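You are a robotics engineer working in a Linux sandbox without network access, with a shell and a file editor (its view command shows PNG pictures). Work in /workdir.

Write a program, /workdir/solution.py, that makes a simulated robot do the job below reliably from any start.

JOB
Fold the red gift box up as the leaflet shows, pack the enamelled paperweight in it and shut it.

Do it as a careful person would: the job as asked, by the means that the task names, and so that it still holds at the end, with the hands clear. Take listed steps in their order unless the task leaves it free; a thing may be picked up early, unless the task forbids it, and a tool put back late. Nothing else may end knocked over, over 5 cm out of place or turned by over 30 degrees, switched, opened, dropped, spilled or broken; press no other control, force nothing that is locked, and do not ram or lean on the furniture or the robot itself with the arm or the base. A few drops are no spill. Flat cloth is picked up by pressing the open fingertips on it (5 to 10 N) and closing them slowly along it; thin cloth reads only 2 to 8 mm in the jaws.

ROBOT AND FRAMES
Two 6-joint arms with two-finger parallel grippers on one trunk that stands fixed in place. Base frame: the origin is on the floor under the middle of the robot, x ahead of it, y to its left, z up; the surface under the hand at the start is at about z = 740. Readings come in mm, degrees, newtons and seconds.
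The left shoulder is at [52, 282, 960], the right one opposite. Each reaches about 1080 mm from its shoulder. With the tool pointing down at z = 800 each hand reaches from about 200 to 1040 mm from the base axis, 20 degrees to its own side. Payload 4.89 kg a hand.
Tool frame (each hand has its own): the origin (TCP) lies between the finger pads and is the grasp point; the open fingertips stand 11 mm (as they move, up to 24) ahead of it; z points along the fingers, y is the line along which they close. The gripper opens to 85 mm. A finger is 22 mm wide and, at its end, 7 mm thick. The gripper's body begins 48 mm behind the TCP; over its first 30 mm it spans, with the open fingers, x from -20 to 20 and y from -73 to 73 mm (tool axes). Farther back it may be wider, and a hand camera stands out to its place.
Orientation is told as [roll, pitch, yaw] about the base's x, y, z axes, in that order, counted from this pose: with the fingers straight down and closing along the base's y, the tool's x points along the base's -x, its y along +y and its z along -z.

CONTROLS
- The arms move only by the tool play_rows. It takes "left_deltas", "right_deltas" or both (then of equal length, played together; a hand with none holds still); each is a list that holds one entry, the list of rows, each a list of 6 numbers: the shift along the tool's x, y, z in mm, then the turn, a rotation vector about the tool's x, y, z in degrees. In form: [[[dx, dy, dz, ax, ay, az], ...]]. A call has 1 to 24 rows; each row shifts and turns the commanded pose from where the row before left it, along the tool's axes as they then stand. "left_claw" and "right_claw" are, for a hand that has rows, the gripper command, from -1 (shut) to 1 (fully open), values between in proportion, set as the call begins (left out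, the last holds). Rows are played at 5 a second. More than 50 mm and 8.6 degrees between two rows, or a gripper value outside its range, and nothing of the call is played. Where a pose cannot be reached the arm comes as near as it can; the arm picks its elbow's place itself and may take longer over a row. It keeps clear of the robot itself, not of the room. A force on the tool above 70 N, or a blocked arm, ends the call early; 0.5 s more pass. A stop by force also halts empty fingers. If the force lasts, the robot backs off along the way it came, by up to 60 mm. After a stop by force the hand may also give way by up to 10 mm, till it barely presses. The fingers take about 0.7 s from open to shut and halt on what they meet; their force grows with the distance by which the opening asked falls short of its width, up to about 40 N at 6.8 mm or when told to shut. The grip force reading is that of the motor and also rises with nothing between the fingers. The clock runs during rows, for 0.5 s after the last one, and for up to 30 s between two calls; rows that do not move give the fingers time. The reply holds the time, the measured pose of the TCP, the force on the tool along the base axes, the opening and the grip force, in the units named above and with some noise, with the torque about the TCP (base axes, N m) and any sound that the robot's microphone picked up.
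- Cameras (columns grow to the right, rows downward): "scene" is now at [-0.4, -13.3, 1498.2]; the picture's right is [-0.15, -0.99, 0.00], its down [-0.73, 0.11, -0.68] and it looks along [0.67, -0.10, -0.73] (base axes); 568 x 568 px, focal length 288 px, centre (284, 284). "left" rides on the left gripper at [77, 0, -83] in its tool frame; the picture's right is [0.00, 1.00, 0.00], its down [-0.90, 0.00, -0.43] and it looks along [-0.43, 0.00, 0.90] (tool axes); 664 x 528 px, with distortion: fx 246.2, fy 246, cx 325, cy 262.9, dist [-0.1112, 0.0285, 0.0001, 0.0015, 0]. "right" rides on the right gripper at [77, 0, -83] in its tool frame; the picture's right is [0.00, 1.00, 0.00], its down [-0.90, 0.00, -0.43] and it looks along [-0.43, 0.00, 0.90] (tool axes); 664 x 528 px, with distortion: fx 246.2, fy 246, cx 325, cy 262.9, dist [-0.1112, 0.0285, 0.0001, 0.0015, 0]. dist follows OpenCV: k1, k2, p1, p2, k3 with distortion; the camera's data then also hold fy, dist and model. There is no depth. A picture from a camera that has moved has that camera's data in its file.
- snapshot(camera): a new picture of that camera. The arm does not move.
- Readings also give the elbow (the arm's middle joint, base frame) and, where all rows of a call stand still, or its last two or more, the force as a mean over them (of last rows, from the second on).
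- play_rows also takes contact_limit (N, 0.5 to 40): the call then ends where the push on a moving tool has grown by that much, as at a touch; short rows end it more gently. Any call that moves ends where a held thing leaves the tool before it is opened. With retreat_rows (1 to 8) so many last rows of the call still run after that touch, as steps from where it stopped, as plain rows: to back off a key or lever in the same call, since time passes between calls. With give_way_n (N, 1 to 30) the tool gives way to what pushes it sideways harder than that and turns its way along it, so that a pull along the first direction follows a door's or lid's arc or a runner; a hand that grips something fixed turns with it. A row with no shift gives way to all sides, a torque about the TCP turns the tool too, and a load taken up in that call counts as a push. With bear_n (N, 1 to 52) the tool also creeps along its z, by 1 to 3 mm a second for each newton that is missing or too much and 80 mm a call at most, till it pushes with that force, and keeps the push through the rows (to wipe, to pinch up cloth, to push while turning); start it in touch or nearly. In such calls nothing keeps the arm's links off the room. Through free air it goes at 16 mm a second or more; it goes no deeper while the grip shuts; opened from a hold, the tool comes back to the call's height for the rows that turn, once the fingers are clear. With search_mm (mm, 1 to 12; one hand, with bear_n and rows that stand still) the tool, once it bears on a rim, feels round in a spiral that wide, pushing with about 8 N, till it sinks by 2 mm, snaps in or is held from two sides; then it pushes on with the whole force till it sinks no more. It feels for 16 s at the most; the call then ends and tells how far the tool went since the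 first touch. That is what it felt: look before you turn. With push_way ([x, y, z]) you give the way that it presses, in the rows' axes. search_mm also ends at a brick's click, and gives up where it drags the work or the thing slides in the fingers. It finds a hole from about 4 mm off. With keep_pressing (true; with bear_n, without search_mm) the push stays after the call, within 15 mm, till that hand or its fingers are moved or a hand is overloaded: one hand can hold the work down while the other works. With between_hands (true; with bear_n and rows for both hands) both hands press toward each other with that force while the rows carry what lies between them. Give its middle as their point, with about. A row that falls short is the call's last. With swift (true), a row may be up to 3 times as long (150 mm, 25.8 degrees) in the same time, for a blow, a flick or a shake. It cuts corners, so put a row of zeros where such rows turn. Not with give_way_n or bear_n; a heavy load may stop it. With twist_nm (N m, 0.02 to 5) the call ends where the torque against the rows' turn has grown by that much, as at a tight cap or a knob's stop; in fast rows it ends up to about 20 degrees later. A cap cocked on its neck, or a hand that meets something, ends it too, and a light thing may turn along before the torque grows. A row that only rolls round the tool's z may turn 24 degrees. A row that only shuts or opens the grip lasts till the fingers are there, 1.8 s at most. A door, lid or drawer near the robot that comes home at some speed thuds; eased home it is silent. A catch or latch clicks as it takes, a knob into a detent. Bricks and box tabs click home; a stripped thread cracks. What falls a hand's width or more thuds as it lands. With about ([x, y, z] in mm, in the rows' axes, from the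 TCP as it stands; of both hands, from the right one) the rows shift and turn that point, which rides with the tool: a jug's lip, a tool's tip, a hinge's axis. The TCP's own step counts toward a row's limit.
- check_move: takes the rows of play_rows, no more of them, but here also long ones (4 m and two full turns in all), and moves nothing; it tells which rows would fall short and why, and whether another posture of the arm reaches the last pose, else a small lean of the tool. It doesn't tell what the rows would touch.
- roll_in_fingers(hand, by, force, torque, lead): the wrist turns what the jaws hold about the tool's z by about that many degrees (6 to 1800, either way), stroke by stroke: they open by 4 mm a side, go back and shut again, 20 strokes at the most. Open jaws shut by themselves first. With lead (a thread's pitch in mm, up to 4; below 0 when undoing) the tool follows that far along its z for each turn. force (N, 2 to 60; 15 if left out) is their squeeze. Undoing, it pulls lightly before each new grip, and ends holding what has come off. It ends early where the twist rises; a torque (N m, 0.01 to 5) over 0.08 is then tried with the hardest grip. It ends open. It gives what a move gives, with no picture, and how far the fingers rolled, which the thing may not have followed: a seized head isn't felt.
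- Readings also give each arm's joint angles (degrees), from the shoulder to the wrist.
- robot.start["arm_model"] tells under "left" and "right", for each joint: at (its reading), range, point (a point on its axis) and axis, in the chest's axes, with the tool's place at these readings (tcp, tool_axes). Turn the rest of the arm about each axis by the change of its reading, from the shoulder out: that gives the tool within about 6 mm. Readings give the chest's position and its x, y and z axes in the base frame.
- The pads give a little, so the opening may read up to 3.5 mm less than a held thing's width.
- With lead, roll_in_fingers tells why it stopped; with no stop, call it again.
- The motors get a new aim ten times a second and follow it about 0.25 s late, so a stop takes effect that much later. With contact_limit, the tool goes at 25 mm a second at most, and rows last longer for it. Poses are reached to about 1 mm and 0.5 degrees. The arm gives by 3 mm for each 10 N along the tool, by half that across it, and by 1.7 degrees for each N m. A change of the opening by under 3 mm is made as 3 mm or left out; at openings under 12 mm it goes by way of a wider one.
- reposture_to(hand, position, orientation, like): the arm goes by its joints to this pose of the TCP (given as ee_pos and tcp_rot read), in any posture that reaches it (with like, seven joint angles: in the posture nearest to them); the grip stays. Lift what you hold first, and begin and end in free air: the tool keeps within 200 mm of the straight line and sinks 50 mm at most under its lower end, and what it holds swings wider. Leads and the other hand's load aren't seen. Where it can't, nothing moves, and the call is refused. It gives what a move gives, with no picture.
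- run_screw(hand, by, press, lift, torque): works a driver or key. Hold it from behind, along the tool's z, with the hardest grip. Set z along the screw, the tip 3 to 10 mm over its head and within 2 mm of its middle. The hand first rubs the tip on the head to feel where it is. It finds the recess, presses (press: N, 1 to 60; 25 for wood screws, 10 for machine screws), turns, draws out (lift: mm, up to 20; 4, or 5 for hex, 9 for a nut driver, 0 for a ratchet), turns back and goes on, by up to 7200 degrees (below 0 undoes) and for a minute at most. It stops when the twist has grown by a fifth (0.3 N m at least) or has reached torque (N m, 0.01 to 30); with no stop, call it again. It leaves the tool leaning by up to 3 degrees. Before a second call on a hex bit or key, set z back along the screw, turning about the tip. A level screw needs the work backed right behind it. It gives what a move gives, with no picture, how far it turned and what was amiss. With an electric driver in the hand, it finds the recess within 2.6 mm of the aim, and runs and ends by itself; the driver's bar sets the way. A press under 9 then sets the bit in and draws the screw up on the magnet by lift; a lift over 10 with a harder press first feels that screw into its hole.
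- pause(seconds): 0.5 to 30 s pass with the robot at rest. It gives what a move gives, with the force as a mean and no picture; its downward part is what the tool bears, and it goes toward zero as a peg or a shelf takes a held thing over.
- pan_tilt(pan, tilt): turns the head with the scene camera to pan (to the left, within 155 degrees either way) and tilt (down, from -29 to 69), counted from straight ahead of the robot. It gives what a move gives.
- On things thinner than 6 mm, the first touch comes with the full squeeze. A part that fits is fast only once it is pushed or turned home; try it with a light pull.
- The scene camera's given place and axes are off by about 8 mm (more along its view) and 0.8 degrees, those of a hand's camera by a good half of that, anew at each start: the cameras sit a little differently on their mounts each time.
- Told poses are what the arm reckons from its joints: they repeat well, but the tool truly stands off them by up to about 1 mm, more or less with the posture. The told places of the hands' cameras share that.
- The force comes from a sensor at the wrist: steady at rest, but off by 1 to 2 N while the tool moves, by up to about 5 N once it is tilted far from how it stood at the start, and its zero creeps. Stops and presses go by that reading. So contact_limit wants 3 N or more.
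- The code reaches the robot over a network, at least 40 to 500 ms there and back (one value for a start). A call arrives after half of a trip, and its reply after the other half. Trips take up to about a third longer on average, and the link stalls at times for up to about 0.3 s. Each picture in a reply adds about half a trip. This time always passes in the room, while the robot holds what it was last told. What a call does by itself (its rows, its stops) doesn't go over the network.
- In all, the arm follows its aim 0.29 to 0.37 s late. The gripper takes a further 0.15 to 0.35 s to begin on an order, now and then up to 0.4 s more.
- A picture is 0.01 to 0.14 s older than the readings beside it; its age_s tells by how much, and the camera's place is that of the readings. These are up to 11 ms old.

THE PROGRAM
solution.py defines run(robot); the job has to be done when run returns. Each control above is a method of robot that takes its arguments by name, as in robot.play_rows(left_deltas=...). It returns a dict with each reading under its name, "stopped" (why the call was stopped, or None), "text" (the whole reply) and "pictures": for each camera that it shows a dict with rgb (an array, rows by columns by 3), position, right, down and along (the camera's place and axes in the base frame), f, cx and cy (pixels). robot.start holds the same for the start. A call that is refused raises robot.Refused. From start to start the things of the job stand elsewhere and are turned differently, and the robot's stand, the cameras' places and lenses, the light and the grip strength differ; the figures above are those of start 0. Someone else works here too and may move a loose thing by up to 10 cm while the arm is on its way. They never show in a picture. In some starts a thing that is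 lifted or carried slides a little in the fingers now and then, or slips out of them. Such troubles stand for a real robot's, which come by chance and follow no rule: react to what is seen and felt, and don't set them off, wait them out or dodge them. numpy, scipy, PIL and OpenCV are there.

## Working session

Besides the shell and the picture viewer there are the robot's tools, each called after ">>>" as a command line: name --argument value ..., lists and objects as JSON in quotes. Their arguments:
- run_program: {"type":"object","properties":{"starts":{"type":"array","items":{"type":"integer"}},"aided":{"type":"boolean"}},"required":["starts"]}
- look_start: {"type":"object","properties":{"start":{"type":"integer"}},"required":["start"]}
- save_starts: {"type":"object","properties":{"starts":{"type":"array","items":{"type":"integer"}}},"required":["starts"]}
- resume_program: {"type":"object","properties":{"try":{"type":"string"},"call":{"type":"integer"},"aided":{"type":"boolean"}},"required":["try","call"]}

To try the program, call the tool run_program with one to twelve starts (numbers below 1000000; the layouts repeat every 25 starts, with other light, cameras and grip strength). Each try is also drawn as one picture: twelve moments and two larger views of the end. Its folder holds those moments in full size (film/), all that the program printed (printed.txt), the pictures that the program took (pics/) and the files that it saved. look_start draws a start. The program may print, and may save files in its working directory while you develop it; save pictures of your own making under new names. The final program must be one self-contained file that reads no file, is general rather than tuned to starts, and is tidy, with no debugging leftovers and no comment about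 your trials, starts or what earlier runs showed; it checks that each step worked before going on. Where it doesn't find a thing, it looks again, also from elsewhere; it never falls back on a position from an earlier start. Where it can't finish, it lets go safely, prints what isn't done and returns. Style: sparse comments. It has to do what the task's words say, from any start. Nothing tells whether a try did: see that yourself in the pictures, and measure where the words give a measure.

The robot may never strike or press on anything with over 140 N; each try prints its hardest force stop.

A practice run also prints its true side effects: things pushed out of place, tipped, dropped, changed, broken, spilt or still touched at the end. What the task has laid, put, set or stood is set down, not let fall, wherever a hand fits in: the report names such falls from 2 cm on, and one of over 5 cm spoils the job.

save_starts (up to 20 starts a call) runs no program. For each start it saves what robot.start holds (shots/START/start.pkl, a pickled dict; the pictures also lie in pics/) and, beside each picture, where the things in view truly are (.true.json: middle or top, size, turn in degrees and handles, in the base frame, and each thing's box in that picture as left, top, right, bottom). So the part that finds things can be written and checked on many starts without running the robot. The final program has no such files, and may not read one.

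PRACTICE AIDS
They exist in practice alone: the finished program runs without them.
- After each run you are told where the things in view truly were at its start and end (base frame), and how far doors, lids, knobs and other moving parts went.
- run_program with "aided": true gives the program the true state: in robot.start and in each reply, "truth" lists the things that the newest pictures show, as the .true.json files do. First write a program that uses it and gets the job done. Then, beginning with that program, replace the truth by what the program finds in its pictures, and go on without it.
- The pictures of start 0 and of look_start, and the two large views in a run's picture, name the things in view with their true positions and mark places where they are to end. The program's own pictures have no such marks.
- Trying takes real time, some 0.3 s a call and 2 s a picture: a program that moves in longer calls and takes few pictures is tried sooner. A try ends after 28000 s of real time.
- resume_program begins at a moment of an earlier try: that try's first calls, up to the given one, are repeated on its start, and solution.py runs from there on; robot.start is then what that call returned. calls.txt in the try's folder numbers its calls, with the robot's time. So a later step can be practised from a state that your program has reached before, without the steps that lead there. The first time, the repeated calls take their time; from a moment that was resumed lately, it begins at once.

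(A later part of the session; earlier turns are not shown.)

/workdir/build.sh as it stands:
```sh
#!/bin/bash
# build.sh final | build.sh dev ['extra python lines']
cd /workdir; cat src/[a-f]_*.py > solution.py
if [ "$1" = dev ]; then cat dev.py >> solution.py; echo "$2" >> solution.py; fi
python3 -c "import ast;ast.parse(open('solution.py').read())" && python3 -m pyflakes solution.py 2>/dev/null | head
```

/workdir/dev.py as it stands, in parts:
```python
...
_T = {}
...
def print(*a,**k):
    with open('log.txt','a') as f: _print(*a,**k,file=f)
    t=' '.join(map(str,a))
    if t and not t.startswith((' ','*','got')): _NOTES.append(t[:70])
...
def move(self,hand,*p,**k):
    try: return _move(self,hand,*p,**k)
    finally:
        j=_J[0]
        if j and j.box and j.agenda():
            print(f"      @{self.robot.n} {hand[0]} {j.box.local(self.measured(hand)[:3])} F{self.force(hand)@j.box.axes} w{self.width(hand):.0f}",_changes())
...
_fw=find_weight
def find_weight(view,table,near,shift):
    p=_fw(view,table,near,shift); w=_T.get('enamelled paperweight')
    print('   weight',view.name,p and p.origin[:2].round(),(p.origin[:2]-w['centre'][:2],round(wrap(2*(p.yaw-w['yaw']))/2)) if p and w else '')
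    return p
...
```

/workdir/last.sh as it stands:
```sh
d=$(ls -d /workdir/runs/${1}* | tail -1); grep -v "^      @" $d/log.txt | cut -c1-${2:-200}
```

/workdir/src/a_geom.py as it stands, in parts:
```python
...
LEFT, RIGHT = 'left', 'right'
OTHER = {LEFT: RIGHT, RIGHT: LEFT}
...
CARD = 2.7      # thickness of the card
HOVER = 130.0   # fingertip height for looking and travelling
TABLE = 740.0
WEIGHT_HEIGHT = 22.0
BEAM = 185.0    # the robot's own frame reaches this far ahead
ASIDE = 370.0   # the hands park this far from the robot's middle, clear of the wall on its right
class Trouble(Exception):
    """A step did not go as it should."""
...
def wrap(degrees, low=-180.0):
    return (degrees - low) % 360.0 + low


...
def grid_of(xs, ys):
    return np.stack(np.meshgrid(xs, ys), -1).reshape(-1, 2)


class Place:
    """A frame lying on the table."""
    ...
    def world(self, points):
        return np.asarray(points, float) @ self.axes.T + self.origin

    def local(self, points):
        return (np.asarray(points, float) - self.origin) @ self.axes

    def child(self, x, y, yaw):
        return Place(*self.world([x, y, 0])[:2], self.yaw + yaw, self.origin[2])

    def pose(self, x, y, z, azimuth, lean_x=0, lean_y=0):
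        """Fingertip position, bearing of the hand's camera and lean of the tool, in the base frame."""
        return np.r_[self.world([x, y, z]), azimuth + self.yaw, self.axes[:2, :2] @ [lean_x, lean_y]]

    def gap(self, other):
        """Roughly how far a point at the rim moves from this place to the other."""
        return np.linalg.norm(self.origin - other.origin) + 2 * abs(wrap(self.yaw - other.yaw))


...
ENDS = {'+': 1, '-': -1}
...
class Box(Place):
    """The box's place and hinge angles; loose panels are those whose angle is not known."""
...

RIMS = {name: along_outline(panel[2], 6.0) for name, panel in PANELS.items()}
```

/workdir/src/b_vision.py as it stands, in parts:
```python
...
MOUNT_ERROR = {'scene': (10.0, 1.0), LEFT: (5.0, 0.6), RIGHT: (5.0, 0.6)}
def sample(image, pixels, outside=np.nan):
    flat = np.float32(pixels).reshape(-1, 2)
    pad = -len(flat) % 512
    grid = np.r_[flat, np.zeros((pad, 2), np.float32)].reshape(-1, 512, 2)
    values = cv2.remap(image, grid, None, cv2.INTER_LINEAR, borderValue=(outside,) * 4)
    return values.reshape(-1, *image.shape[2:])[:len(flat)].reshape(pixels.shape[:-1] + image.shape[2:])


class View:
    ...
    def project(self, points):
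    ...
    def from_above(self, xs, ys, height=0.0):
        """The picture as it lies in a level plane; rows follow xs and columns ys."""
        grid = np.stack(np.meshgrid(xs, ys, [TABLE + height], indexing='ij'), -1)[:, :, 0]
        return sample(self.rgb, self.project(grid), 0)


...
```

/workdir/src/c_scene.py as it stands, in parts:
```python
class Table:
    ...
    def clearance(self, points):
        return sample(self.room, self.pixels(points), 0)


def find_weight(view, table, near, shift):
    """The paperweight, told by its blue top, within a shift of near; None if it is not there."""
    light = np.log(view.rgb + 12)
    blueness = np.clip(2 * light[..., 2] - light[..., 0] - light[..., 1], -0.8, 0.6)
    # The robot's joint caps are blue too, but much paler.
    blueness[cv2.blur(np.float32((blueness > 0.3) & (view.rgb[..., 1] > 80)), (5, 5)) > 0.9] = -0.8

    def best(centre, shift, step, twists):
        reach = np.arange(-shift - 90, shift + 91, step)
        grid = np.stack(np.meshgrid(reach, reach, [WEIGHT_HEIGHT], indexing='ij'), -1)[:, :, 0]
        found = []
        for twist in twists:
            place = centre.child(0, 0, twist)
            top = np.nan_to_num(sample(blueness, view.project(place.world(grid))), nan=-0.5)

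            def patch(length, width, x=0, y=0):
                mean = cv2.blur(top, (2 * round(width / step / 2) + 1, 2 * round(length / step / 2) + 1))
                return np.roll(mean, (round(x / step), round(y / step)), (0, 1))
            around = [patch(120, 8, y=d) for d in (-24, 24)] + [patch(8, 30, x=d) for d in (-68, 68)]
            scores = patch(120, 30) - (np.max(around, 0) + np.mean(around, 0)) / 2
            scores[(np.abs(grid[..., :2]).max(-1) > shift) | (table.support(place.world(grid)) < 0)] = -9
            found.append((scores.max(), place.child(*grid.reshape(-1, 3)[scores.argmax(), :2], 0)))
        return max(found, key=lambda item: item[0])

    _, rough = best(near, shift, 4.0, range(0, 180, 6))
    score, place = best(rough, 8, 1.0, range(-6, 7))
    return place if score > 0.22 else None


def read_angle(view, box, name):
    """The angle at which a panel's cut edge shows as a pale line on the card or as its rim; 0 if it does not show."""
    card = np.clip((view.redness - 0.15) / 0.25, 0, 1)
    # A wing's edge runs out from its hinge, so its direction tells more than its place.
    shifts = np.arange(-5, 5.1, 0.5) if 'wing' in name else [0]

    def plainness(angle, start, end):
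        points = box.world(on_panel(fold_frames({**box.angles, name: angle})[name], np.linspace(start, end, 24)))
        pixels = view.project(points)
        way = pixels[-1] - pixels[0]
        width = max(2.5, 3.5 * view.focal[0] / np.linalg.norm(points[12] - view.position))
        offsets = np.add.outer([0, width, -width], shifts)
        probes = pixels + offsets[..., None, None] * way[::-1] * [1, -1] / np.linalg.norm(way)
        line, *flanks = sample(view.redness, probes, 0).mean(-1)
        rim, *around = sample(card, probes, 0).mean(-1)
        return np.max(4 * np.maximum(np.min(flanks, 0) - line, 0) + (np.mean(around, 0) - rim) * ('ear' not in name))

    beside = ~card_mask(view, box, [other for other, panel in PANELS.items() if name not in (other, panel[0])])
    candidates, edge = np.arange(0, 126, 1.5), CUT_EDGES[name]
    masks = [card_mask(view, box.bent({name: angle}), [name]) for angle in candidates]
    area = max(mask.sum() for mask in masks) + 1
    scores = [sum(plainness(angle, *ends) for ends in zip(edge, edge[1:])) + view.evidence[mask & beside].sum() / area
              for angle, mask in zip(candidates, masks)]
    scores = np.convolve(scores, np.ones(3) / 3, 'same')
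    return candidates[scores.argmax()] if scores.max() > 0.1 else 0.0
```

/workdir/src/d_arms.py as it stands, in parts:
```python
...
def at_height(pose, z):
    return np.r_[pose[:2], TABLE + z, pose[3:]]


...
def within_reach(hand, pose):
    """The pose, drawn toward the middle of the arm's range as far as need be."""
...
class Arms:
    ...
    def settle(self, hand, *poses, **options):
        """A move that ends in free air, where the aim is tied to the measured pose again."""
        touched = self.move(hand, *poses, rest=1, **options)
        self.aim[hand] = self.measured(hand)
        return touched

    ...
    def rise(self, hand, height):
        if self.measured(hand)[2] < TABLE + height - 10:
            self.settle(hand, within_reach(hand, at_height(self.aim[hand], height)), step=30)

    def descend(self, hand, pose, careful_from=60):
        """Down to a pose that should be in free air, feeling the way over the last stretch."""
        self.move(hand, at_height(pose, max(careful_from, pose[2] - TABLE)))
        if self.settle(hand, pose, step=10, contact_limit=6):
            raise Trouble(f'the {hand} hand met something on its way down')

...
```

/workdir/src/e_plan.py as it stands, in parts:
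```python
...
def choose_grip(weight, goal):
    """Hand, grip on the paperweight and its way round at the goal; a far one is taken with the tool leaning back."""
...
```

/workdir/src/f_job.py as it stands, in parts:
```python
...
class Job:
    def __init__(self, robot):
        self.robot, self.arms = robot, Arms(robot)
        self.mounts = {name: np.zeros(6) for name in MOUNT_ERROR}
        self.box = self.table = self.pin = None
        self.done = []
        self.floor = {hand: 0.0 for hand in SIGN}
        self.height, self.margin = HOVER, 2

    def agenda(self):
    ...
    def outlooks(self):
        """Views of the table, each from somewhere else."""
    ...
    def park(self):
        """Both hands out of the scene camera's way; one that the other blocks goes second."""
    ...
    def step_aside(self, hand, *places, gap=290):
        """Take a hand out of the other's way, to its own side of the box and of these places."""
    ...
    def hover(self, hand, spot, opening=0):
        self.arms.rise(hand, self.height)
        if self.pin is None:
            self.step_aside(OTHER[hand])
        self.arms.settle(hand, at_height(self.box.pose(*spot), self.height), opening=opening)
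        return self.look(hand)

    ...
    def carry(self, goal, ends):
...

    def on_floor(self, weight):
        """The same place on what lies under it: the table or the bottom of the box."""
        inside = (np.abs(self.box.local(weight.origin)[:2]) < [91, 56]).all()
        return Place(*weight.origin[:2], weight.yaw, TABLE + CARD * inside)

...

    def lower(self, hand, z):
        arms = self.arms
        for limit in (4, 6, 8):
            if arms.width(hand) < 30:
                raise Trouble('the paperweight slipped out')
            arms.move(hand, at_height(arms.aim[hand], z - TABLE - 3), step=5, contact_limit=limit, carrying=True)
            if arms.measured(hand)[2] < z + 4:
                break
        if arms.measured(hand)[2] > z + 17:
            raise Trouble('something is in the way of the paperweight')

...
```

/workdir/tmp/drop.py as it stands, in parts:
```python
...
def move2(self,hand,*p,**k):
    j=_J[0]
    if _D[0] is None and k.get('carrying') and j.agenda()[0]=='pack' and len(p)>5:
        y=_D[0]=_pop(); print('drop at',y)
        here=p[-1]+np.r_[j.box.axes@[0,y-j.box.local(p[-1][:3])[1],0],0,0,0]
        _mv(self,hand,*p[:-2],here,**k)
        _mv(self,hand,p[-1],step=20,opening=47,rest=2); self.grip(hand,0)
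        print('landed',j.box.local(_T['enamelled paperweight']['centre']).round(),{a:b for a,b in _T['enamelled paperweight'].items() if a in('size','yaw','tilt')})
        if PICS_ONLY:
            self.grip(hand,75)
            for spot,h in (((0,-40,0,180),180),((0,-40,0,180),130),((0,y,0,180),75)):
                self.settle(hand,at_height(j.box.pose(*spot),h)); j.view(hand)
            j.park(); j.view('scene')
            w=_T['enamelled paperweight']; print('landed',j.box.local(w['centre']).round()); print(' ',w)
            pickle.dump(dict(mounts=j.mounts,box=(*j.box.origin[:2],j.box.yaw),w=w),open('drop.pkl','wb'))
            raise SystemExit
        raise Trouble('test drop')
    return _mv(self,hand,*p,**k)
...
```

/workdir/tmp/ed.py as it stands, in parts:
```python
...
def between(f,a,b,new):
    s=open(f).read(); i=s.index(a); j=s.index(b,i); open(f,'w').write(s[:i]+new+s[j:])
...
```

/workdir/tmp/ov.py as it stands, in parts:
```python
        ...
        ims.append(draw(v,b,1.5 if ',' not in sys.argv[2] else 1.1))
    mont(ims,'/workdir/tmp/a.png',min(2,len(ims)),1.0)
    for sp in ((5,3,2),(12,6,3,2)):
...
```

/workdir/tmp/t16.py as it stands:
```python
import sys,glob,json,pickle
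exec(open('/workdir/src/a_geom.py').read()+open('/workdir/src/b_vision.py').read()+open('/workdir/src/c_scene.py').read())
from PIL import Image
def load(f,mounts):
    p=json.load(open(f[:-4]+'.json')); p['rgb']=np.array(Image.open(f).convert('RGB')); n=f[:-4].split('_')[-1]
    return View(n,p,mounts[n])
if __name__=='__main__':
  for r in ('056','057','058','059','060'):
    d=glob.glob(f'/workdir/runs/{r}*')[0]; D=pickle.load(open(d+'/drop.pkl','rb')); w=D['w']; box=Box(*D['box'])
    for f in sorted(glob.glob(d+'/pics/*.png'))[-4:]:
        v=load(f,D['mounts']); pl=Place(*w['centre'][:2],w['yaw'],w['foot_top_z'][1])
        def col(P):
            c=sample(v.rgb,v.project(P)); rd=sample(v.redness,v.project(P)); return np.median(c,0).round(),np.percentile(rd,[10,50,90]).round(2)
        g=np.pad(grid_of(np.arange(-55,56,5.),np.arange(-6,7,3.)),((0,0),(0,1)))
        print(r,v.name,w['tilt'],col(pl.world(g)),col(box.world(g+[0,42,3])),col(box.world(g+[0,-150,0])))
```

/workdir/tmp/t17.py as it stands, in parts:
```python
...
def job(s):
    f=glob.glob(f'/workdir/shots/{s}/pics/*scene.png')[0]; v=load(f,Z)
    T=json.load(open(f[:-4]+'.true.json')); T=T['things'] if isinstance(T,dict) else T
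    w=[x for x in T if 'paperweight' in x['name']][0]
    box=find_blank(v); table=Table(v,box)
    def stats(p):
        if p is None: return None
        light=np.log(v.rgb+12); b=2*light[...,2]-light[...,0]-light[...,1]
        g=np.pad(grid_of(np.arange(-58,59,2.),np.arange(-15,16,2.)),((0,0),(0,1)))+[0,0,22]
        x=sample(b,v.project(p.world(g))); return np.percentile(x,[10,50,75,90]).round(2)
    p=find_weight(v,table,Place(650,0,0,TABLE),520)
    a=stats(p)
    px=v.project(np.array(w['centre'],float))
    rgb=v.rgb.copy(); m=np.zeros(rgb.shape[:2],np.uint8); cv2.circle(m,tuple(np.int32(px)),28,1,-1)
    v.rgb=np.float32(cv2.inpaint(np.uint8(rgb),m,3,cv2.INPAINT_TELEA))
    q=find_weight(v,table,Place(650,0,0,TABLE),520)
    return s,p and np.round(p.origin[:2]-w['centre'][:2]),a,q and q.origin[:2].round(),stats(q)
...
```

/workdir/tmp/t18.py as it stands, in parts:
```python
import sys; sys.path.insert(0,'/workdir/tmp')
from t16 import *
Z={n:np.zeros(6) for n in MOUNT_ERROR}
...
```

```bash
cd /workdir && cat > tmp/e3.py <<'EOF'
import sys; sys.path.insert(0,'tmp'); from ed import *
sub(A,"WEIGHT_HEIGHT = 22.0\n","")
sub(A,"RIMS = {name: along",'''class Weight(Place):
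    """The paperweight's place and how it lies."""

    FACES = {'upright': (34, 22), 'upside down': (44, 22), 'on edge': (24, 42)}  # width and height of what shows

    def __init__(self, x, y, yaw, z, lie):
        super().__init__(x, y, yaw, z)
        self.lie = lie


RIMS = {name: along''')
between(C,"def find_weight(","def read_angle",'''def find_weight(view, table, near, shift, lies=('upright',)):
    """The paperweight within a shift of near, told by its blue top or by its wood; None if it is not there."""
    light = np.log(view.rgb + 12)
    blueness = np.clip(2 * light[..., 2] - light[..., 0] - light[..., 1], -0.8, None)
    # The robot's joint caps are blue too, but much paler.
    blueness[cv2.blur(np.float32((blueness > 0.3) & (view.rgb[..., 1] > 80)), (5, 5)) > 0.9] = -0.8
    brownness = np.clip(1.1 - 12 * np.abs(view.redness - 0.26) - 2 * (view.rgb[..., 1] < 25), -0.8, None, dtype=np.float32)

    def best(lie, centre, shift, step, twists):
        likeness, (width, height) = np.minimum(blueness if lie == 'upright' else brownness, 0.6), Weight.FACES[lie]
        reach = np.arange(-shift - 90, shift + 91, step)
        grid = np.stack(np.meshgrid(reach, reach, [height], indexing='ij'), -1)[:, :, 0]
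        found = []
        for twist in twists:
            place = centre.child(0, 0, twist)
            top = np.nan_to_num(sample(likeness, view.project(place.world(grid))), nan=-0.5)

            def patch(length, width, x=0, y=0):
                mean = cv2.blur(top, (2 * round(width / step / 2) + 1, 2 * round(length / step / 2) + 1))
                return np.roll(mean, (round(x / step), round(y / step)), (0, 1))
            around = [patch(120, 8, y=k * (width / 2 + 7)) for k in (-1, 1)] + [patch(8, width - 4, x=d) for d in (-68, 68)]
            scores = patch(120, width - 4) - (np.max(around, 0) + np.mean(around, 0)) / 2
            scores[(np.abs(grid[..., :2]).max(-1) > shift) | (table.support(place.world(grid)) < 0)] = -9
            found.append((scores.max(), place.child(*grid.reshape(-1, 3)[scores.argmax(), :2], 0)))
        return max(found, key=lambda item: item[0])

    def credible(score, place, lie):
        if lie != 'upright':
            return score > 0.6
        top = np.pad(grid_of(np.arange(-58, 59, 2.0), np.arange(-15, 16, 2.0)), ((0, 0), (0, 1))) + [0, 0, 22]
        middling, bluest = np.percentile(sample(blueness, view.project(place.world(top)), 0), [50, 90])
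        return score > 0.22 and (view.name == 'scene' or bluest > max(middling + 0.3, 0.2))

    found = [(*best(lie, best(lie, near, shift, 4.0, range(0, 180, 6))[1], 8, 1.0, range(-6, 7)), lie) for lie in lies]
    found = [item for item in found if credible(*item)]
    if not found:
        return None
    _, place, lie = max(found, key=lambda item: item[0])
    return Weight(*place.origin[:2], near.yaw + wrap(2 * (place.yaw - near.yaw)) / 2, near.origin[2], lie)


''')
sub(F,"        self.height, self.margin = HOVER, 2\n","        self.height, self.margin, self.lies = HOVER, 2, ['upright']\n")
between(F,"    def on_floor(self","    def lower(self",'''    def floor_at(self, place):
        """Height of what lies under a place: the bottom of the box or the table."""
        return TABLE + CARD * (np.abs(self.box.local(place.origin)[:2]) < [91, 54]).all()

    def seek_weight(self):
        """Look in and before the box, then everywhere; what the scene camera shows is checked from above."""
        view = self.hover(RIGHT, (0, -40, 0, 180), opening=75)
        weight = find_weight(view, self.table, self.box.child(0, -60, 0), 110, self.lies)
        if weight:
            return weight
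        for view in self.outlooks():
            weight = find_weight(view, self.table, Place(650, 0, 0, TABLE), 520)
            if weight and view.name == 'scene':
                x, y, _ = weight.origin
                hand, above = LEFT if y > 50 else RIGHT, np.array([x - 50, np.clip(y, -ASIDE, ASIDE), TABLE + 300, 180, 0, 0])
                self.arms.settle(hand, within_reach(hand, above), opening=75)
                weight = find_weight(self.view(hand), self.table, weight, 150)
            if weight:
                return weight
            self.park()
        raise Trouble('the paperweight is not to be seen')

    def pack(self, task):
        """Lay the paperweight before the box, look at both again, then lift it in."""
        for _ in range(7):
            weight = self.seek_weight()
            ends = self.box.local(weight.world([[65, 0, 0], [-65, 0, 0]]))[:, :2]
            (x, y), flat = ends.mean(0), weight.lie != 'on edge'
            if flat and (np.abs(ends - [0, 5]) < [78, 22]).all():
                return
            if self.floor_at(weight) > TABLE or (flat and (np.abs(ends - [0, -135]) < [160, 35]).all()):
                self.shift_weight(weight, self.box.child(0, 1, 0))
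            elif abs(x) < 110 and -100 < y < 0:
                self.carry(self.box.child(0, 130 + y, 0), ENDS)
            else:
                self.shift_weight(weight, max((self.box.child(x, -140, 0) for x in (0, 30, 60)), key=lambda place: min(
                    self.table.support(place.origin), self.table.clearance(place.origin) - 30, 50)))
        raise Trouble('the paperweight does not come to lie in the box')

    def pick(self, hand, weight, grip):
        """Home in on the paperweight and grip it across its middle; returns where it lay."""
        arms = self.arms
        arms.rise(hand, self.height)
        arms.move(hand, within_reach(hand, at_height(weight.pose(*grip), self.height)))
        for height, shift in ((HOVER, 130), (60, 130), (45, 24)):
            arms.settle(hand, at_height(weight.pose(*grip), max(height, 41 + grip[2])), opening=75)
            weight.origin[2] = self.floor_at(weight)
            seen = find_weight(self.view(hand), self.table, weight, shift, self.lies)
            if not seen:
                raise Trouble('the paperweight is not seen where it should be')
            if seen.gap(weight) > 40:
                raise Trouble('the paperweight has moved')
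            weight = seen
        width = 22 if weight.lie == 'on edge' else 42
        arms.move(hand, at_height(weight.pose(*grip), 48), opening=width + 22, rest=1)
        arms.descend(hand, weight.pose(*grip), careful_from=48)
        arms.grip(hand, 0)
        if abs(arms.width(hand) - width) > 5:
            arms.grip(hand, width + 22)
            raise Trouble('the fingers missed the paperweight')
        return weight

    def shift_weight(self, weight, goal):
        """Carry the paperweight just above the table, and higher only across the front wall."""
        arms = self.arms
        hand, grip, flip = choose_grip(weight, goal)
        self.step_aside(OTHER[hand], weight, gap=350)
        weight = self.pick(hand, weight, grip)
        # One that has rolled off the front wall stands with its enamel away from it.
        enamel = (weight.lie == 'on edge') * (1 if weight.origin[2] > TABLE else -1)
        goal, opening = goal.child(0, 16 * enamel, flip), arms.width(hand) + 14
        goal.origin[2] = self.floor_at(goal)
        start, end = weight.pose(*grip), goal.pose(*grip)
        (x, y, _), (x2, y2, _) = self.box.local([weight.origin, goal.origin])
        if goal.origin[2] > weight.origin[2]:
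            way = [(x, y, 12)] * 2 + [(x2, -104, 12)] + [(x2, -100, 47)] * 2 + [(x2, -88, 51)] * 2 + [(x2, -15, 51), (x2, y2, 38)]
        else:
            way = [(x, y, 12), (x, min(y, y2), 12), (x2, y2, 12)]
        way = [np.r_[self.box.world(np.add(spot, [0, 0, grip[2]])), (start if k < 2 else end)[3:]] for k, spot in enumerate(way)]
        try:
            arms.move(hand, *way, step=20, carrying=True)
            self.lower(hand, end[2])
        except Trouble:
            self.lies = list(Weight.FACES)
            if arms.width(hand) > opening - 18:
                nearest = np.argmin([np.linalg.norm((pose - arms.aim[hand])[:2]) for pose in way[::-1]])
                arms.move(hand, *way[::-1][nearest:], step=20, carrying=True)
                self.lower(hand, start[2])
            raise
        finally:
            arms.grip(hand, opening)
        if enamel:
            top = end + [0, 0, 31, 0, 0, 0]
            arms.move(hand, top, top, top - np.r_[self.box.axes @ [0, 32 * enamel, 0], 0, 0, 0], step=8, rest=2)
        arms.rise(hand, 110)

''')
sub(F,"            if arms.width(hand) < 30:\n                raise Trouble('the paperweight slipped out')","            if arms.width(hand) < 15:\n                raise Trouble('the paperweight slipped out')")
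sub('/workdir/dev.py',"""def find_weight(view,table,near,shift):
    p=_fw(view,table,near,shift); w=_T.get('enamelled paperweight')
    print('   weight',view.name,p and""","""def find_weight(view,table,near,shift,*a):
    p=_fw(view,table,near,shift,*a); w=_T.get('enamelled paperweight')
    print('   weight',view.name,p and p.lie,w and w.get('tilt'),p and""")
EOF
python3 tmp/e3.py; ./build.sh dev ""; cat > tmp/t19.py <<'EOF'
import sys; sys.path.insert(0,'/workdir/tmp')
from t16 import *
import time
class T0:
    def support(s,p): return np.ones(p.shape[:-1])
for r in ('056','057','058','059','060'):
    d=glob.glob(f'/workdir/runs/{r}*')[0]; D=pickle.load(open(d+'/drop.pkl','rb')); w=D['w']; box=Box(*D['box'])
    for f in sorted(glob.glob(d+'/pics/*.png'))[-4:-1]:
        v=load(f,D['mounts']); t=time.time()
        p=find_weight(v,T0(),box.child(0,-60,0),110,list(Weight.FACES))
        print(r,w['tilt'],p and (p.lie,np.round(p.origin[:2]-w['centre'][:2]),round(wrap(2*(p.yaw-w['yaw']))/2)),round(time.time()-t,1))
EOF
sed -i 's/    found = \[item for item in found if credible/    if DBG: print([(round(float(s),2),l) for s,_,l in found],end=" ")\n&/' src/c_scene.py; sed -i 's/^from t16 import \*/import builtins; builtins.DBG=1\n&/' tmp/t19.py; python3 tmp/t19.py; sed -i '/if DBG/d' src/c_scene.py
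```

```text
[(0.16, 'upright'), (0.56, 'upside down'), (1.07, 'on edge')] 056 90 ('on edge', array([0., 1.]), 2) 0.4
[(0.15, 'upright'), (0.59, 'upside down'), (1.02, 'on edge')] 056 90 ('on edge', array([1., 1.]), 2) 0.3
[(0.21, 'upright'), (0.58, 'upside down'), (1.0, 'on edge')] 056 90 ('on edge', array([2., 1.]), 2) 0.4
[(0.9, 'upright'), (0.15, 'upside down'), (0.25, 'on edge')] 057 0 ('upright', array([1., 1.]), 0) 0.3
[(0.86, 'upright'), (0.14, 'upside down'), (0.22, 'on edge')] 057 0 ('upright', array([1., 1.]), 0) 0.3
[(0.84, 'upright'), (0.16, 'upside down'), (0.21, 'on edge')] 057 0 ('upright', array([1., 2.]), 0) 0.4
[(0.79, 'upright'), (0.15, 'upside down'), (0.2, 'on edge')] 058 0 ('upright', array([3., 2.]), -2) 0.4
[(0.8, 'upright'), (0.15, 'upside down'), (0.17, 'on edge')] 058 0 ('upright', array([3., 2.]), -1) 0.3
[(0.78, 'upright'), (0.15, 'upside down'), (0.18, 'on edge')] 058 0 ('upright', array([3., 2.]), -1) 0.3
[(0.08, 'upright'), (1.07, 'upside down'), (0.87, 'on edge')] 059 180 ('upside down', array([2., 1.]), -1) 0.3
[(0.08, 'upright'), (1.05, 'upside down'), (0.88, 'on edge')] 059 180 ('upside down', array([3., 2.]), -2) 0.3
[(0.12, 'upright'), (0.94, 'upside down'), (0.78, 'on edge')] 059 180 ('upside down', array([5., 3.]), -2) 0.4
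[(0.08, 'upright'), (0.54, 'upside down'), (1.01, 'on edge')] 060 90 ('on edge', array([-0.,  2.]), -2) 0.3
[(0.12, 'upright'), (0.54, 'upside down'), (1.07, 'on edge')] 060 90 ('on edge', array([-0.,  2.]), 0) 0.3
[(0.13, 'upright'), (0.55, 'upside down'), (1.08, 'on edge')] 060 90 ('on edge', array([-0.,  2.]), -2) 0.3
```

```bash
cd /workdir && sed -i "s/'on edge': (24, 42)/'on edge': (22, 42)/" src/a_geom.py && sed -i 's/here=p\[-1\]+np.r_\[j.box.axes@\[0,y-j.box.local(p\[-1\]/here=p[-2]+np.r_[j.box.axes@[0,y-j.box.local(p[-2]/; s/_mv(self,hand,p\[-1\],step=20,opening=47/_mv(self,hand,p[-2],p[-1],step=20,opening=47/' tmp/drop.py && echo "-42 -72 -50 -82" > tmp/drops.txt && ./build.sh dev "AUTO='/workdir/runs/055_*/state_pack_*.pkl'; PICS_ONLY=False; exec(open('/workdir/tmp/drop.py').read())"; grep -n "here=" tmp/drop.py
```

```text
10:        here=p[-2]+np.r_[j.box.axes@[0,y-j.box.local(p[-2][:3])[1],0],0,0,0]
```

>>> resume_program --try "055_start0" --call 336 --aided true

```text
start 0: the program ran to its end; ended at 840 s after 121 calls; force stops 0; side effects: enamelled paperweight was let fall 4 cm into its place; picture: runs/061_start0/film.png
truly, at the start (base frame, mm): red gift box middle [761.0, 145.0, 741.0], turned -38.0 degrees; enamelled paperweight middle [756.0, -298.0, 751.0], turned 126.0 degrees; red gift box inside top [762.0, 146.0, 743.0], turned -38.0 degrees; red gift box left side middle [671.0, 214.0, 741.0], turned to 0.0 degrees (shut 90.0, open 0.0); red gift box left back ear middle [719.0, 275.0, 741.0], turned to 0.0 degrees (shut 90.0, open 0.0); red gift box left front ear middle [622.0, 151.0, 741.0], turned to -0.0 degrees (shut 90.0, open 0.0); red gift box left lid wing middle [773.0, 329.0, 741.0],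 turned to 0.0 degrees (shut 90.0, open 0.0); red gift box back wall middle [808.0, 207.0, 741.0], turned to -0.0 degrees (shut 90.0, open 0.0); red gift box front wall middle [713.0, 83.0, 741.0], turned to -0.0 degrees (shut 90.0, open 0.0); red gift box wall top middle [698.0, 63.0, 741.0], turned to -0.0 degrees (shut 90.0, open 0.0); red gift box lid middle [853.0, 265.0, 741.0], turned to -0.0 degrees (shut 90.0, open 0.0); red gift box inner wall middle [683.0, 44.0, 741.0], turned to -0.0 degrees (shut 90.0, open 0.0); red gift box lid flap middle [895.0, 319.0, 741.0], turned to 0.0 degrees (shut 90.0, open 0.0); red gift box right side middle [850.0, 76.0, 741.0], turned to 0.0 degrees (shut 90.0, open 0.0); red gift box right back ear middle [897.0, 137.0, 741.0], turned to 0.0 degrees (shut 90.0, open 0.0); red gift box right front ear middle [801.0, 12.0, 741.0], turned to -0.0 degrees (shut 90.0, open 0.0)
truly, at the end (base frame, mm): red gift box middle [809.0, -152.0, 741.0], turned 0.0 degrees; enamelled paperweight middle [812.0, -161.0, 754.0], turned 179.0 degrees; red gift box inside top [809.0, -151.0, 743.0], turned 0.0 degrees
truly, parts that move: red gift box left side turns from 90 (shut) to 0 (open) degrees: 0 at the start, 0 to 90.1 on the way, 90 at the end; red gift box left back ear turns from 90 (shut) to 0 (open) degrees: 0 at the start, 0 to 90.4 on the way, 89.3 at the end; red gift box left front ear turns from 90 (shut) to 0 (open) degrees: -0 at the start, -0 to 89.7 on the way, 89.5 at the end; red gift box left lid wing turns from 90 (shut) to 0 (open) degrees: 0 at the start, 0 to 94.8 on the way, 93.6 at the end; red gift box back wall turns from 90 (shut) to 0 (open) degrees: -0 at the start, -0 to 90.6 on the way, 87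 at the end; red gift box front wall turns from 90 (shut) to 0 (open) degrees: -0 at the start, -0 to 90.3 on the way, 89.4 at the end; red gift box wall top turns from 90 (shut) to 0 (open) degrees: -0 at the start, -0 to 81.9 on the way, 81.9 at the end; red gift box lid turns from 90 (shut) to 0 (open) degrees: -0 at the start, -0 to 92.4 on the way, 92.4 at the end
drop at -42.0 | landed [-1. -8. 14.] {'size': [130.0, 42.0, 22.0], 'yaw': -179.0, 'til | pack: test drop
fw=89 wt=82 iw=97 bw=87 l=92 fl=87 s+=89 be+=90 w+=90 s-=90 fe-=90 be-=89 w-=94
```

>>> resume_program --try "055_start8" --call 353 --aided true

```text
start 8: the program ran to its end; ended at 841 s after 131 calls; force stops 0; side effects: none; picture: runs/062_start8/film.png
truly, at the start (base frame, mm): red gift box middle [830.0, 138.0, 741.0], turned -15.0 degrees; enamelled paperweight middle [792.0, -258.0, 751.0], turned 105.0 degrees; red gift box inside top [831.0, 140.0, 743.0], turned -15.0 degrees; red gift box left back ear middle [741.0, 242.0, 741.0], turned to 0.0 degrees (shut 90.0, open 0.0); red gift box left side middle [721.0, 168.0, 741.0], turned to 0.0 degrees (shut 90.0, open 0.0); red gift box left lid wing middle [771.0, 313.0, 741.0], turned to 0.0 degrees (shut 90.0, open 0.0); red gift box left front ear middle [700.0, 90.0, 741.0], turned to -0.0 degrees (shut 90.0, open 0.0); red gift box back wall middle [850.0, 214.0, 741.0], turned to -0.0 degrees (shut 90.0, open 0.0); red gift box lid middle [869.0, 285.0, 741.0], turned to -0.0 degrees (shut 90.0, open 0.0); red gift box front wall middle [810.0, 63.0, 741.0], turned to -0.0 degrees (shut 90.0, open 0.0); red gift box lid flap middle [887.0, 351.0, 741.0], turned to 0.0 degrees (shut 90.0, open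 0.0); red gift box wall top middle [804.0, 39.0, 741.0], turned to -0.0 degrees (shut 90.0, open 0.0)
truly, at the end (base frame, mm): red gift box middle [696.0, -241.0, 741.0], turned 0.0 degrees; enamelled paperweight middle [736.0, -435.0, 751.0], turned -171.0 degrees; red gift box inside top [696.0, -239.0, 743.0], turned 0.0 degrees; red gift box left front ear middle [632.0, -294.0, 763.0], turned to 89.5 degrees (shut 90.0, open 0.0); red gift box left side middle [605.0, -241.0, 763.0], turned to 89.8 degrees (shut 90.0, open 0.0); red gift box wall top middle [696.0, -294.0, 785.0], turned to 84.9 degrees (shut 90.0, open 0.0); red gift box left lid wing middle [610.0, -118.0, 814.0], turned to 91.4 degrees (shut 90.0, open 0.0); red gift box left back ear middle [629.0, -188.0, 763.0], turned to 91.5 degrees (shut 90.0, open 0.0); red gift box front wall middle [696.0, -298.0, 763.0], turned to 89.3 degrees (shut 90.0, open 0.0); red gift box inner wall middle [696.0, -291.0, 764.0], turned to 94.1 degrees (shut 90.0, open 0.0); red gift box back wall middle [696.0, -167.0, 755.0], turned to 39.0 degrees (shut 90.0, open 0.0); red gift box lid flap middle [697.0, -71.0, 849.0], turned to 56.5 degrees (shut 90.0, open 0.0)
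truly, parts that move: red gift box left back ear turns from 90 (shut) to 0 (open) degrees: 0 at the start, 0 to 91.5 on the way, 91.5 at the end; red gift box left side turns from 90 (shut) to 0 (open) degrees: 0 at the start, 0 to 89.9 on the way, 89.8 at the end; red gift box left lid wing turns from 90 (shut) to 0 (open) degrees: 0 at the start, 0 to 91.5 on the way, 91.4 at the end; red gift box left front ear turns from 90 (shut) to 0 (open) degrees: -0 at the start, -0 to 89.5 on the way, 89.5 at the end; red gift box back wall turns from 90 (shut) to 0 (open) degrees: -0 at the start, -0 to 40.6 on the way, 39 at the end; red gift box lid turns from 90 (shut) to 0 (open) degrees: -0 at the start, -1 to 0.9 on the way, -1 at the end; red gift box front wall turns from 90 (shut) to 0 (open) degrees: -0 at the start, -0 to 89.4 on the way, 89.3 at the end; red gift box lid flap turns from 90 (shut) to 0 (open) degrees: 0 at the start, 0 to 56.5 on the way, 56.5 at the end
drop at -72.0 | landed [ -0. -29.  11.] {'size': [130.0, 42.0, 22.0], 'yaw': 177.0, 't | pack: test drop | pack: stopped in row 3 (right hand): the arm was blocked (forearm on s | pack: the paperweight has moved | pack: the paperweight has moved | pack: stopped in row 3 (right hand): the arm was blocked; the commande | Not done: pack, shut
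fw=89 wt=85 iw=94 bw=39 l=-1 fl=56 s+=89 be+=90 w+=91 s-=90 fe-=90 be-=92 w-=91
```

```bash
cd /workdir && ./last.sh 061 220 | sed 's/| true.*//'; ./last.sh 062 220 | sed 's/| true.*//'
```

```text
   weight right None 0 None 
   weight scene upright 0 [ 759. -304.] (array([ 2.6, -6.3]), 0)
   weight right upright 0 [ 756. -297.] (array([0.1, 0.6]), 0)
   weight right upright 0 [ 756. -297.] (array([-0.5,  1.4]), 0)
   weight right upright 0 [ 756. -297.] (array([0.1, 0.6]), 0)
   weight right upright 0 [ 756. -297.] (array([0.1, 0.6]), 0)
   weight right upright 0 [678. -67.] (array([ 0.6, -0. ]), 0)
   weight right upright 0 [679. -67.] (array([ 1.6, -0. ]), 0)
   weight right upright 0 [678. -67.] (array([ 0.6, -0. ]), 0)
   weight right upright 0 [678. -67.] (array([ 0.6, -0. ]), 0)
drop at -42.0
landed [-1. -8. 14.] {'size': [130.0, 42.0, 22.0], 'yaw': -179.0, 'tilt': 0}
* pack [636.3-707] box[673.  73.]2 est  
     r4:118/0.94 d4 err[0.9 0.2]0.2 bw+5 l-7 ; r35:113/0.95 d1 err[ 1.3 -0.4]0.2 bw+7 l-10
pack: test drop
   survey [672.  69.] 1 err[-0.1 -4.7]-1.3
   carry [672.  69.]1 -> [ 808. -150.]0       @61 l [-237.5  376.7  200.4] F[ 0.6 -0.5  0. ] w85 
got [ 810. -149.]0
   weight right upright 0 [ 813. -157.] (array([0.7, 1.2]), 0)
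* pack [714.8-765] box[ 810. -150.]0 est  
     r64:87/0.96 d7 err[1.3 0.6]-0.2 bw-4 l+9 ; r76:84/0.88 d2 err[1.8 0.2]0.1 bw-4 l+9 ; r79:117/0.93 d1 err[ 1.4 -0.3]0.3 bw+5 l-8
* shut [765.2-834] box[ 810. -154.]0 est bw=86 l=92 
     r81:145/0.94 d1 err[ 0.9 -0.2]-0.2 bw+3 l-6 ; l90:111/0.99 d3 err[ 3.2 -0.6]-0.0 bw-1 l+1 ; r117:80/0.92 d4 err[ 1.4 -1.4]0.1 bw-44 l-91
   weight right None 0 None 
   weight scene upright 0 [ 790. -259.] (array([-1.9, -1.5]), 0)
   weight right upright 0 [ 794. -258.] (array([ 1.9, -0.5]), -1)
   weight right upright 0 [ 793. -257.] (array([1.4, 1.5]), -1)
   weight right upright 0 [ 793. -257.] (array([1.4, 1.5]), -1)
   weight right upright 0 [ 793. -256.] (array([1.2, 2.5]), -1)
   weight right upright 0 [ 696. -102.] (array([0.9, 1.3]), -1)
   weight right upright 0 [ 696. -102.] (array([0.9, 1.3]), -1)
   weight right upright 0 [ 696. -102.] (array([0.9, 1.3]), -1)
   weight right upright 0 [ 696. -102.] (array([0.9, 1.3]), -1)
drop at -72.0
landed [ -0. -29.  11.] {'size': [130.0, 42.0, 22.0], 'yaw': 177.0, 'tilt': 0}
* pack [654.0-724] box[700.  37.]-3 est  
     r4:128/0.93 d2 err[1.8 0.2]0.0 bw+3 l-4 ; r36:129/0.95 d1 err[ 1.9 -0.3]0.2 bw+2 l-3
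pack: test drop
   survey [701.  93.] -4 err[-0.3 -2.6]-0.8
   carry [701.  93.]-4 -> [ 704. -280.]15       @61 l [-294.5  355.3  199.8] F[-0.   0.4  0.8] w85 
got [ 707. -279.]15
   weight right upright 0 [ 737. -434.] (array([1. , 0.7]), -1)
   STOP stopped in row 3 (right hand): the arm was blocked (forearm on something outside); the commanded pose is now t
* pack [731.7-780] box[ 706. -279.]15 est  
     r64:85/0.91 d6 err[ 2.7 -0.4]0.0 bw+2 l+0 ; r75:121/0.95 d4 err[ 3.  -1.3]-0.4 bw-0 l+1 ; r78:131/0.94 d2 err[ 2.1 -0.6]-0.1 bw+0 l-0
pack: stopped in row 3 (right hand): the arm was blocked (forearm on something outside); the commanded pose is now the measured one
   survey [ 699. -282.] 15 err[-4.7 -1.9]-0.3
   carry [ 699. -282.]15 -> [ 696. -240.]0       @87 r [-91.5  -1.3 179.8] F[-0.3 -0.2  0.1] w30 
got [ 698. -241.]-1
   weight right on edge 0 [ 721. -399.] (array([-15.3,  35.7]), 0)
   weight right upright 0 [ 737. -434.] (array([1.2, 0.8]), -1)
* pack [784.5-812] box[ 698. -241.]-0 est  
     r88:92/0.99 d8 err[ 2.4 -0.3]-0.2 bw-1 l+3 ; r97:94/1.00 d2 err[1.4 0.3]-0.6 bw-0 l+1 ; r100:131/0.94 d1 err[ 2.1 -0.2]-0.3 bw+1 l-2
pack: the paperweight has moved
   survey [ 692. -245.] -1 err[-3.9 -4.4]-0.7
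   weight right on edge 0 [ 721. -400.] (array([-15.4,  35.2]), 0)
   weight right upright 0 [ 737. -435.] (array([1. , 0.3]), -1)
* pack [816.7-823] box[ 698. -241.]-0 est  
     r111:131/0.98 d8 err[ 2.2 -0.4]-0.3 bw+0 l+0
pack: the paperweight has moved
   survey [ 692. -245.] -1 err[-3.9 -4.3]-0.9
   weight right on edge 0 [ 721. -399.] (array([-15.4,  35.6]), 0)
   weight right upright 0 [ 737. -434.] (array([1.1, 0.7]), 0)
   STOP stopped in row 3 (right hand): the arm was blocked; the commanded pose is now the measured one
* pack [827.7-836] box[ 698. -241.]-0 est  
     r122:129/0.98 d8 err[ 2.1 -0.2]-0.3 bw+1 l-1
pack: stopped in row 3 (right hand): the arm was blocked; the commanded pose is now the measured one
Not done: pack, shut
```

View /workdir/runs/062_start8/film.png

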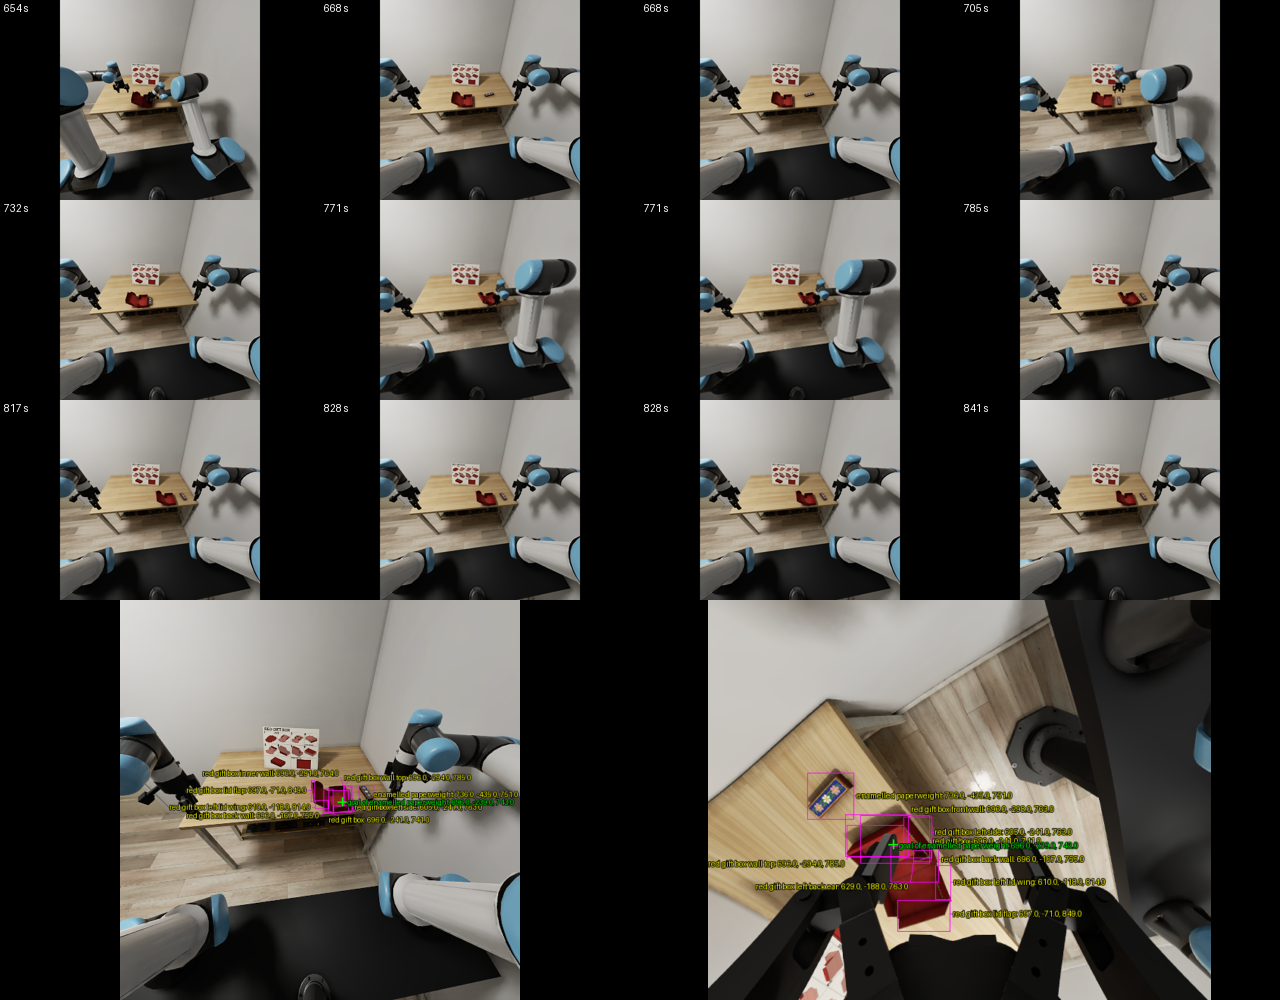

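```bash
cd /workdir && cat > tmp/t20.py <<'EOF'
import sys; sys.path.insert(0,'/workdir/tmp')
from t16 import *
Z={n:np.zeros(6) for n in MOUNT_ERROR}
tiles=[]
for s in range(25):
    f=glob.glob(f'/workdir/shots/{s}/pics/*scene.png')[0]; v=load(f,Z)
    xs,ys=np.arange(1500,100,-6.),np.arange(900,-1000,-6.)
    im=np.uint8(np.clip(v.from_above(xs,ys),0,255)).copy()
    for y in (0,-400,-600): cv2.line(im,(int((900-y)/6),0),(int((900-y)/6),233),(0,0,255),1)
    cv2.line(im,(0,int(900/6)),(400,int(900/6)),(0,0,255),1)
    cv2.putText(im,str(s),(3,15),0,.6,(255,255,0),2); tiles.append(im)
Image.fromarray(np.vstack([np.hstack(tiles[i:i+5]) for i in range(0,25,5)])).save('/workdir/tmp/a.png')
EOF
python3 tmp/t20.py; grep -h "weight" runs/051_start2/log.txt runs/053_start10/log.txt | cut -c1-100
```

```text
   weight scene [ 838. -209.] (array([ 4.8, -3.2]), 3)
   weight right [ 833. -208.] (array([-0.1, -1.9]), 0)
   weight right [ 833. -207.] (array([-0.4, -0.9]), 0)
   weight right [ 833. -207.] (array([-0.4, -0.9]), 0)
   weight right [684. -80.] (array([-0.4, -1.6]), 1)
   weight right [ 721. -116.] (array([-0.9,  0.3]), 0)
pack: the paperweight has moved
   weight scene [ 754. -148.] (array([ 3.1, -3.7]), 1)
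   weight right [ 750. -144.] (array([-0.5, -0.3]), 1)
   weight right [ 750. -144.] (array([-0.5, -0.3]), 0)
   weight right [ 750. -144.] (array([-0.5, -0.3]), 0)
   weight right [683. -83.] (array([ 1.5, -0.8]), 1)
   weight right [682. -83.] (array([ 0.5, -0.6]), 1)
   weight right [682. -83.] (array([ 0.5, -0.6]), 1)
   weight right [699.  60.] (array([ 0.5, -0.5]), 0)
   weight scene [ 781. -277.] (array([ 1.3, -4.3]), -1)
   weight right [ 781. -274.] (array([ 0.9, -0.7]), 0)
   weight right [ 781. -274.] (array([ 0.9, -0.7]), 0)
   weight right None 
pack: the paperweight is not seen where it should be
   weight scene [ 759. -344.] (array([ 1.6, -5.1]), -1)
   weight right [ 758. -339.] (array([ 1. , -0.1]), 0)
   weight right [ 759. -340.] (array([ 1.7, -0.9]), 0)
   weight right [ 759. -340.] (array([ 1.7, -0.9]), 0)
   weight right [ 681. -115.] (array([ 1.7, -0.1]), 0)
   weight right [ 682. -115.] (array([ 2.7, -0.1]), 0)
   weight right [ 682. -115.] (array([ 2.7, -0.1]), 0)
   weight right [686.  30.] (array([ 2. , -0.6]), 0)
```

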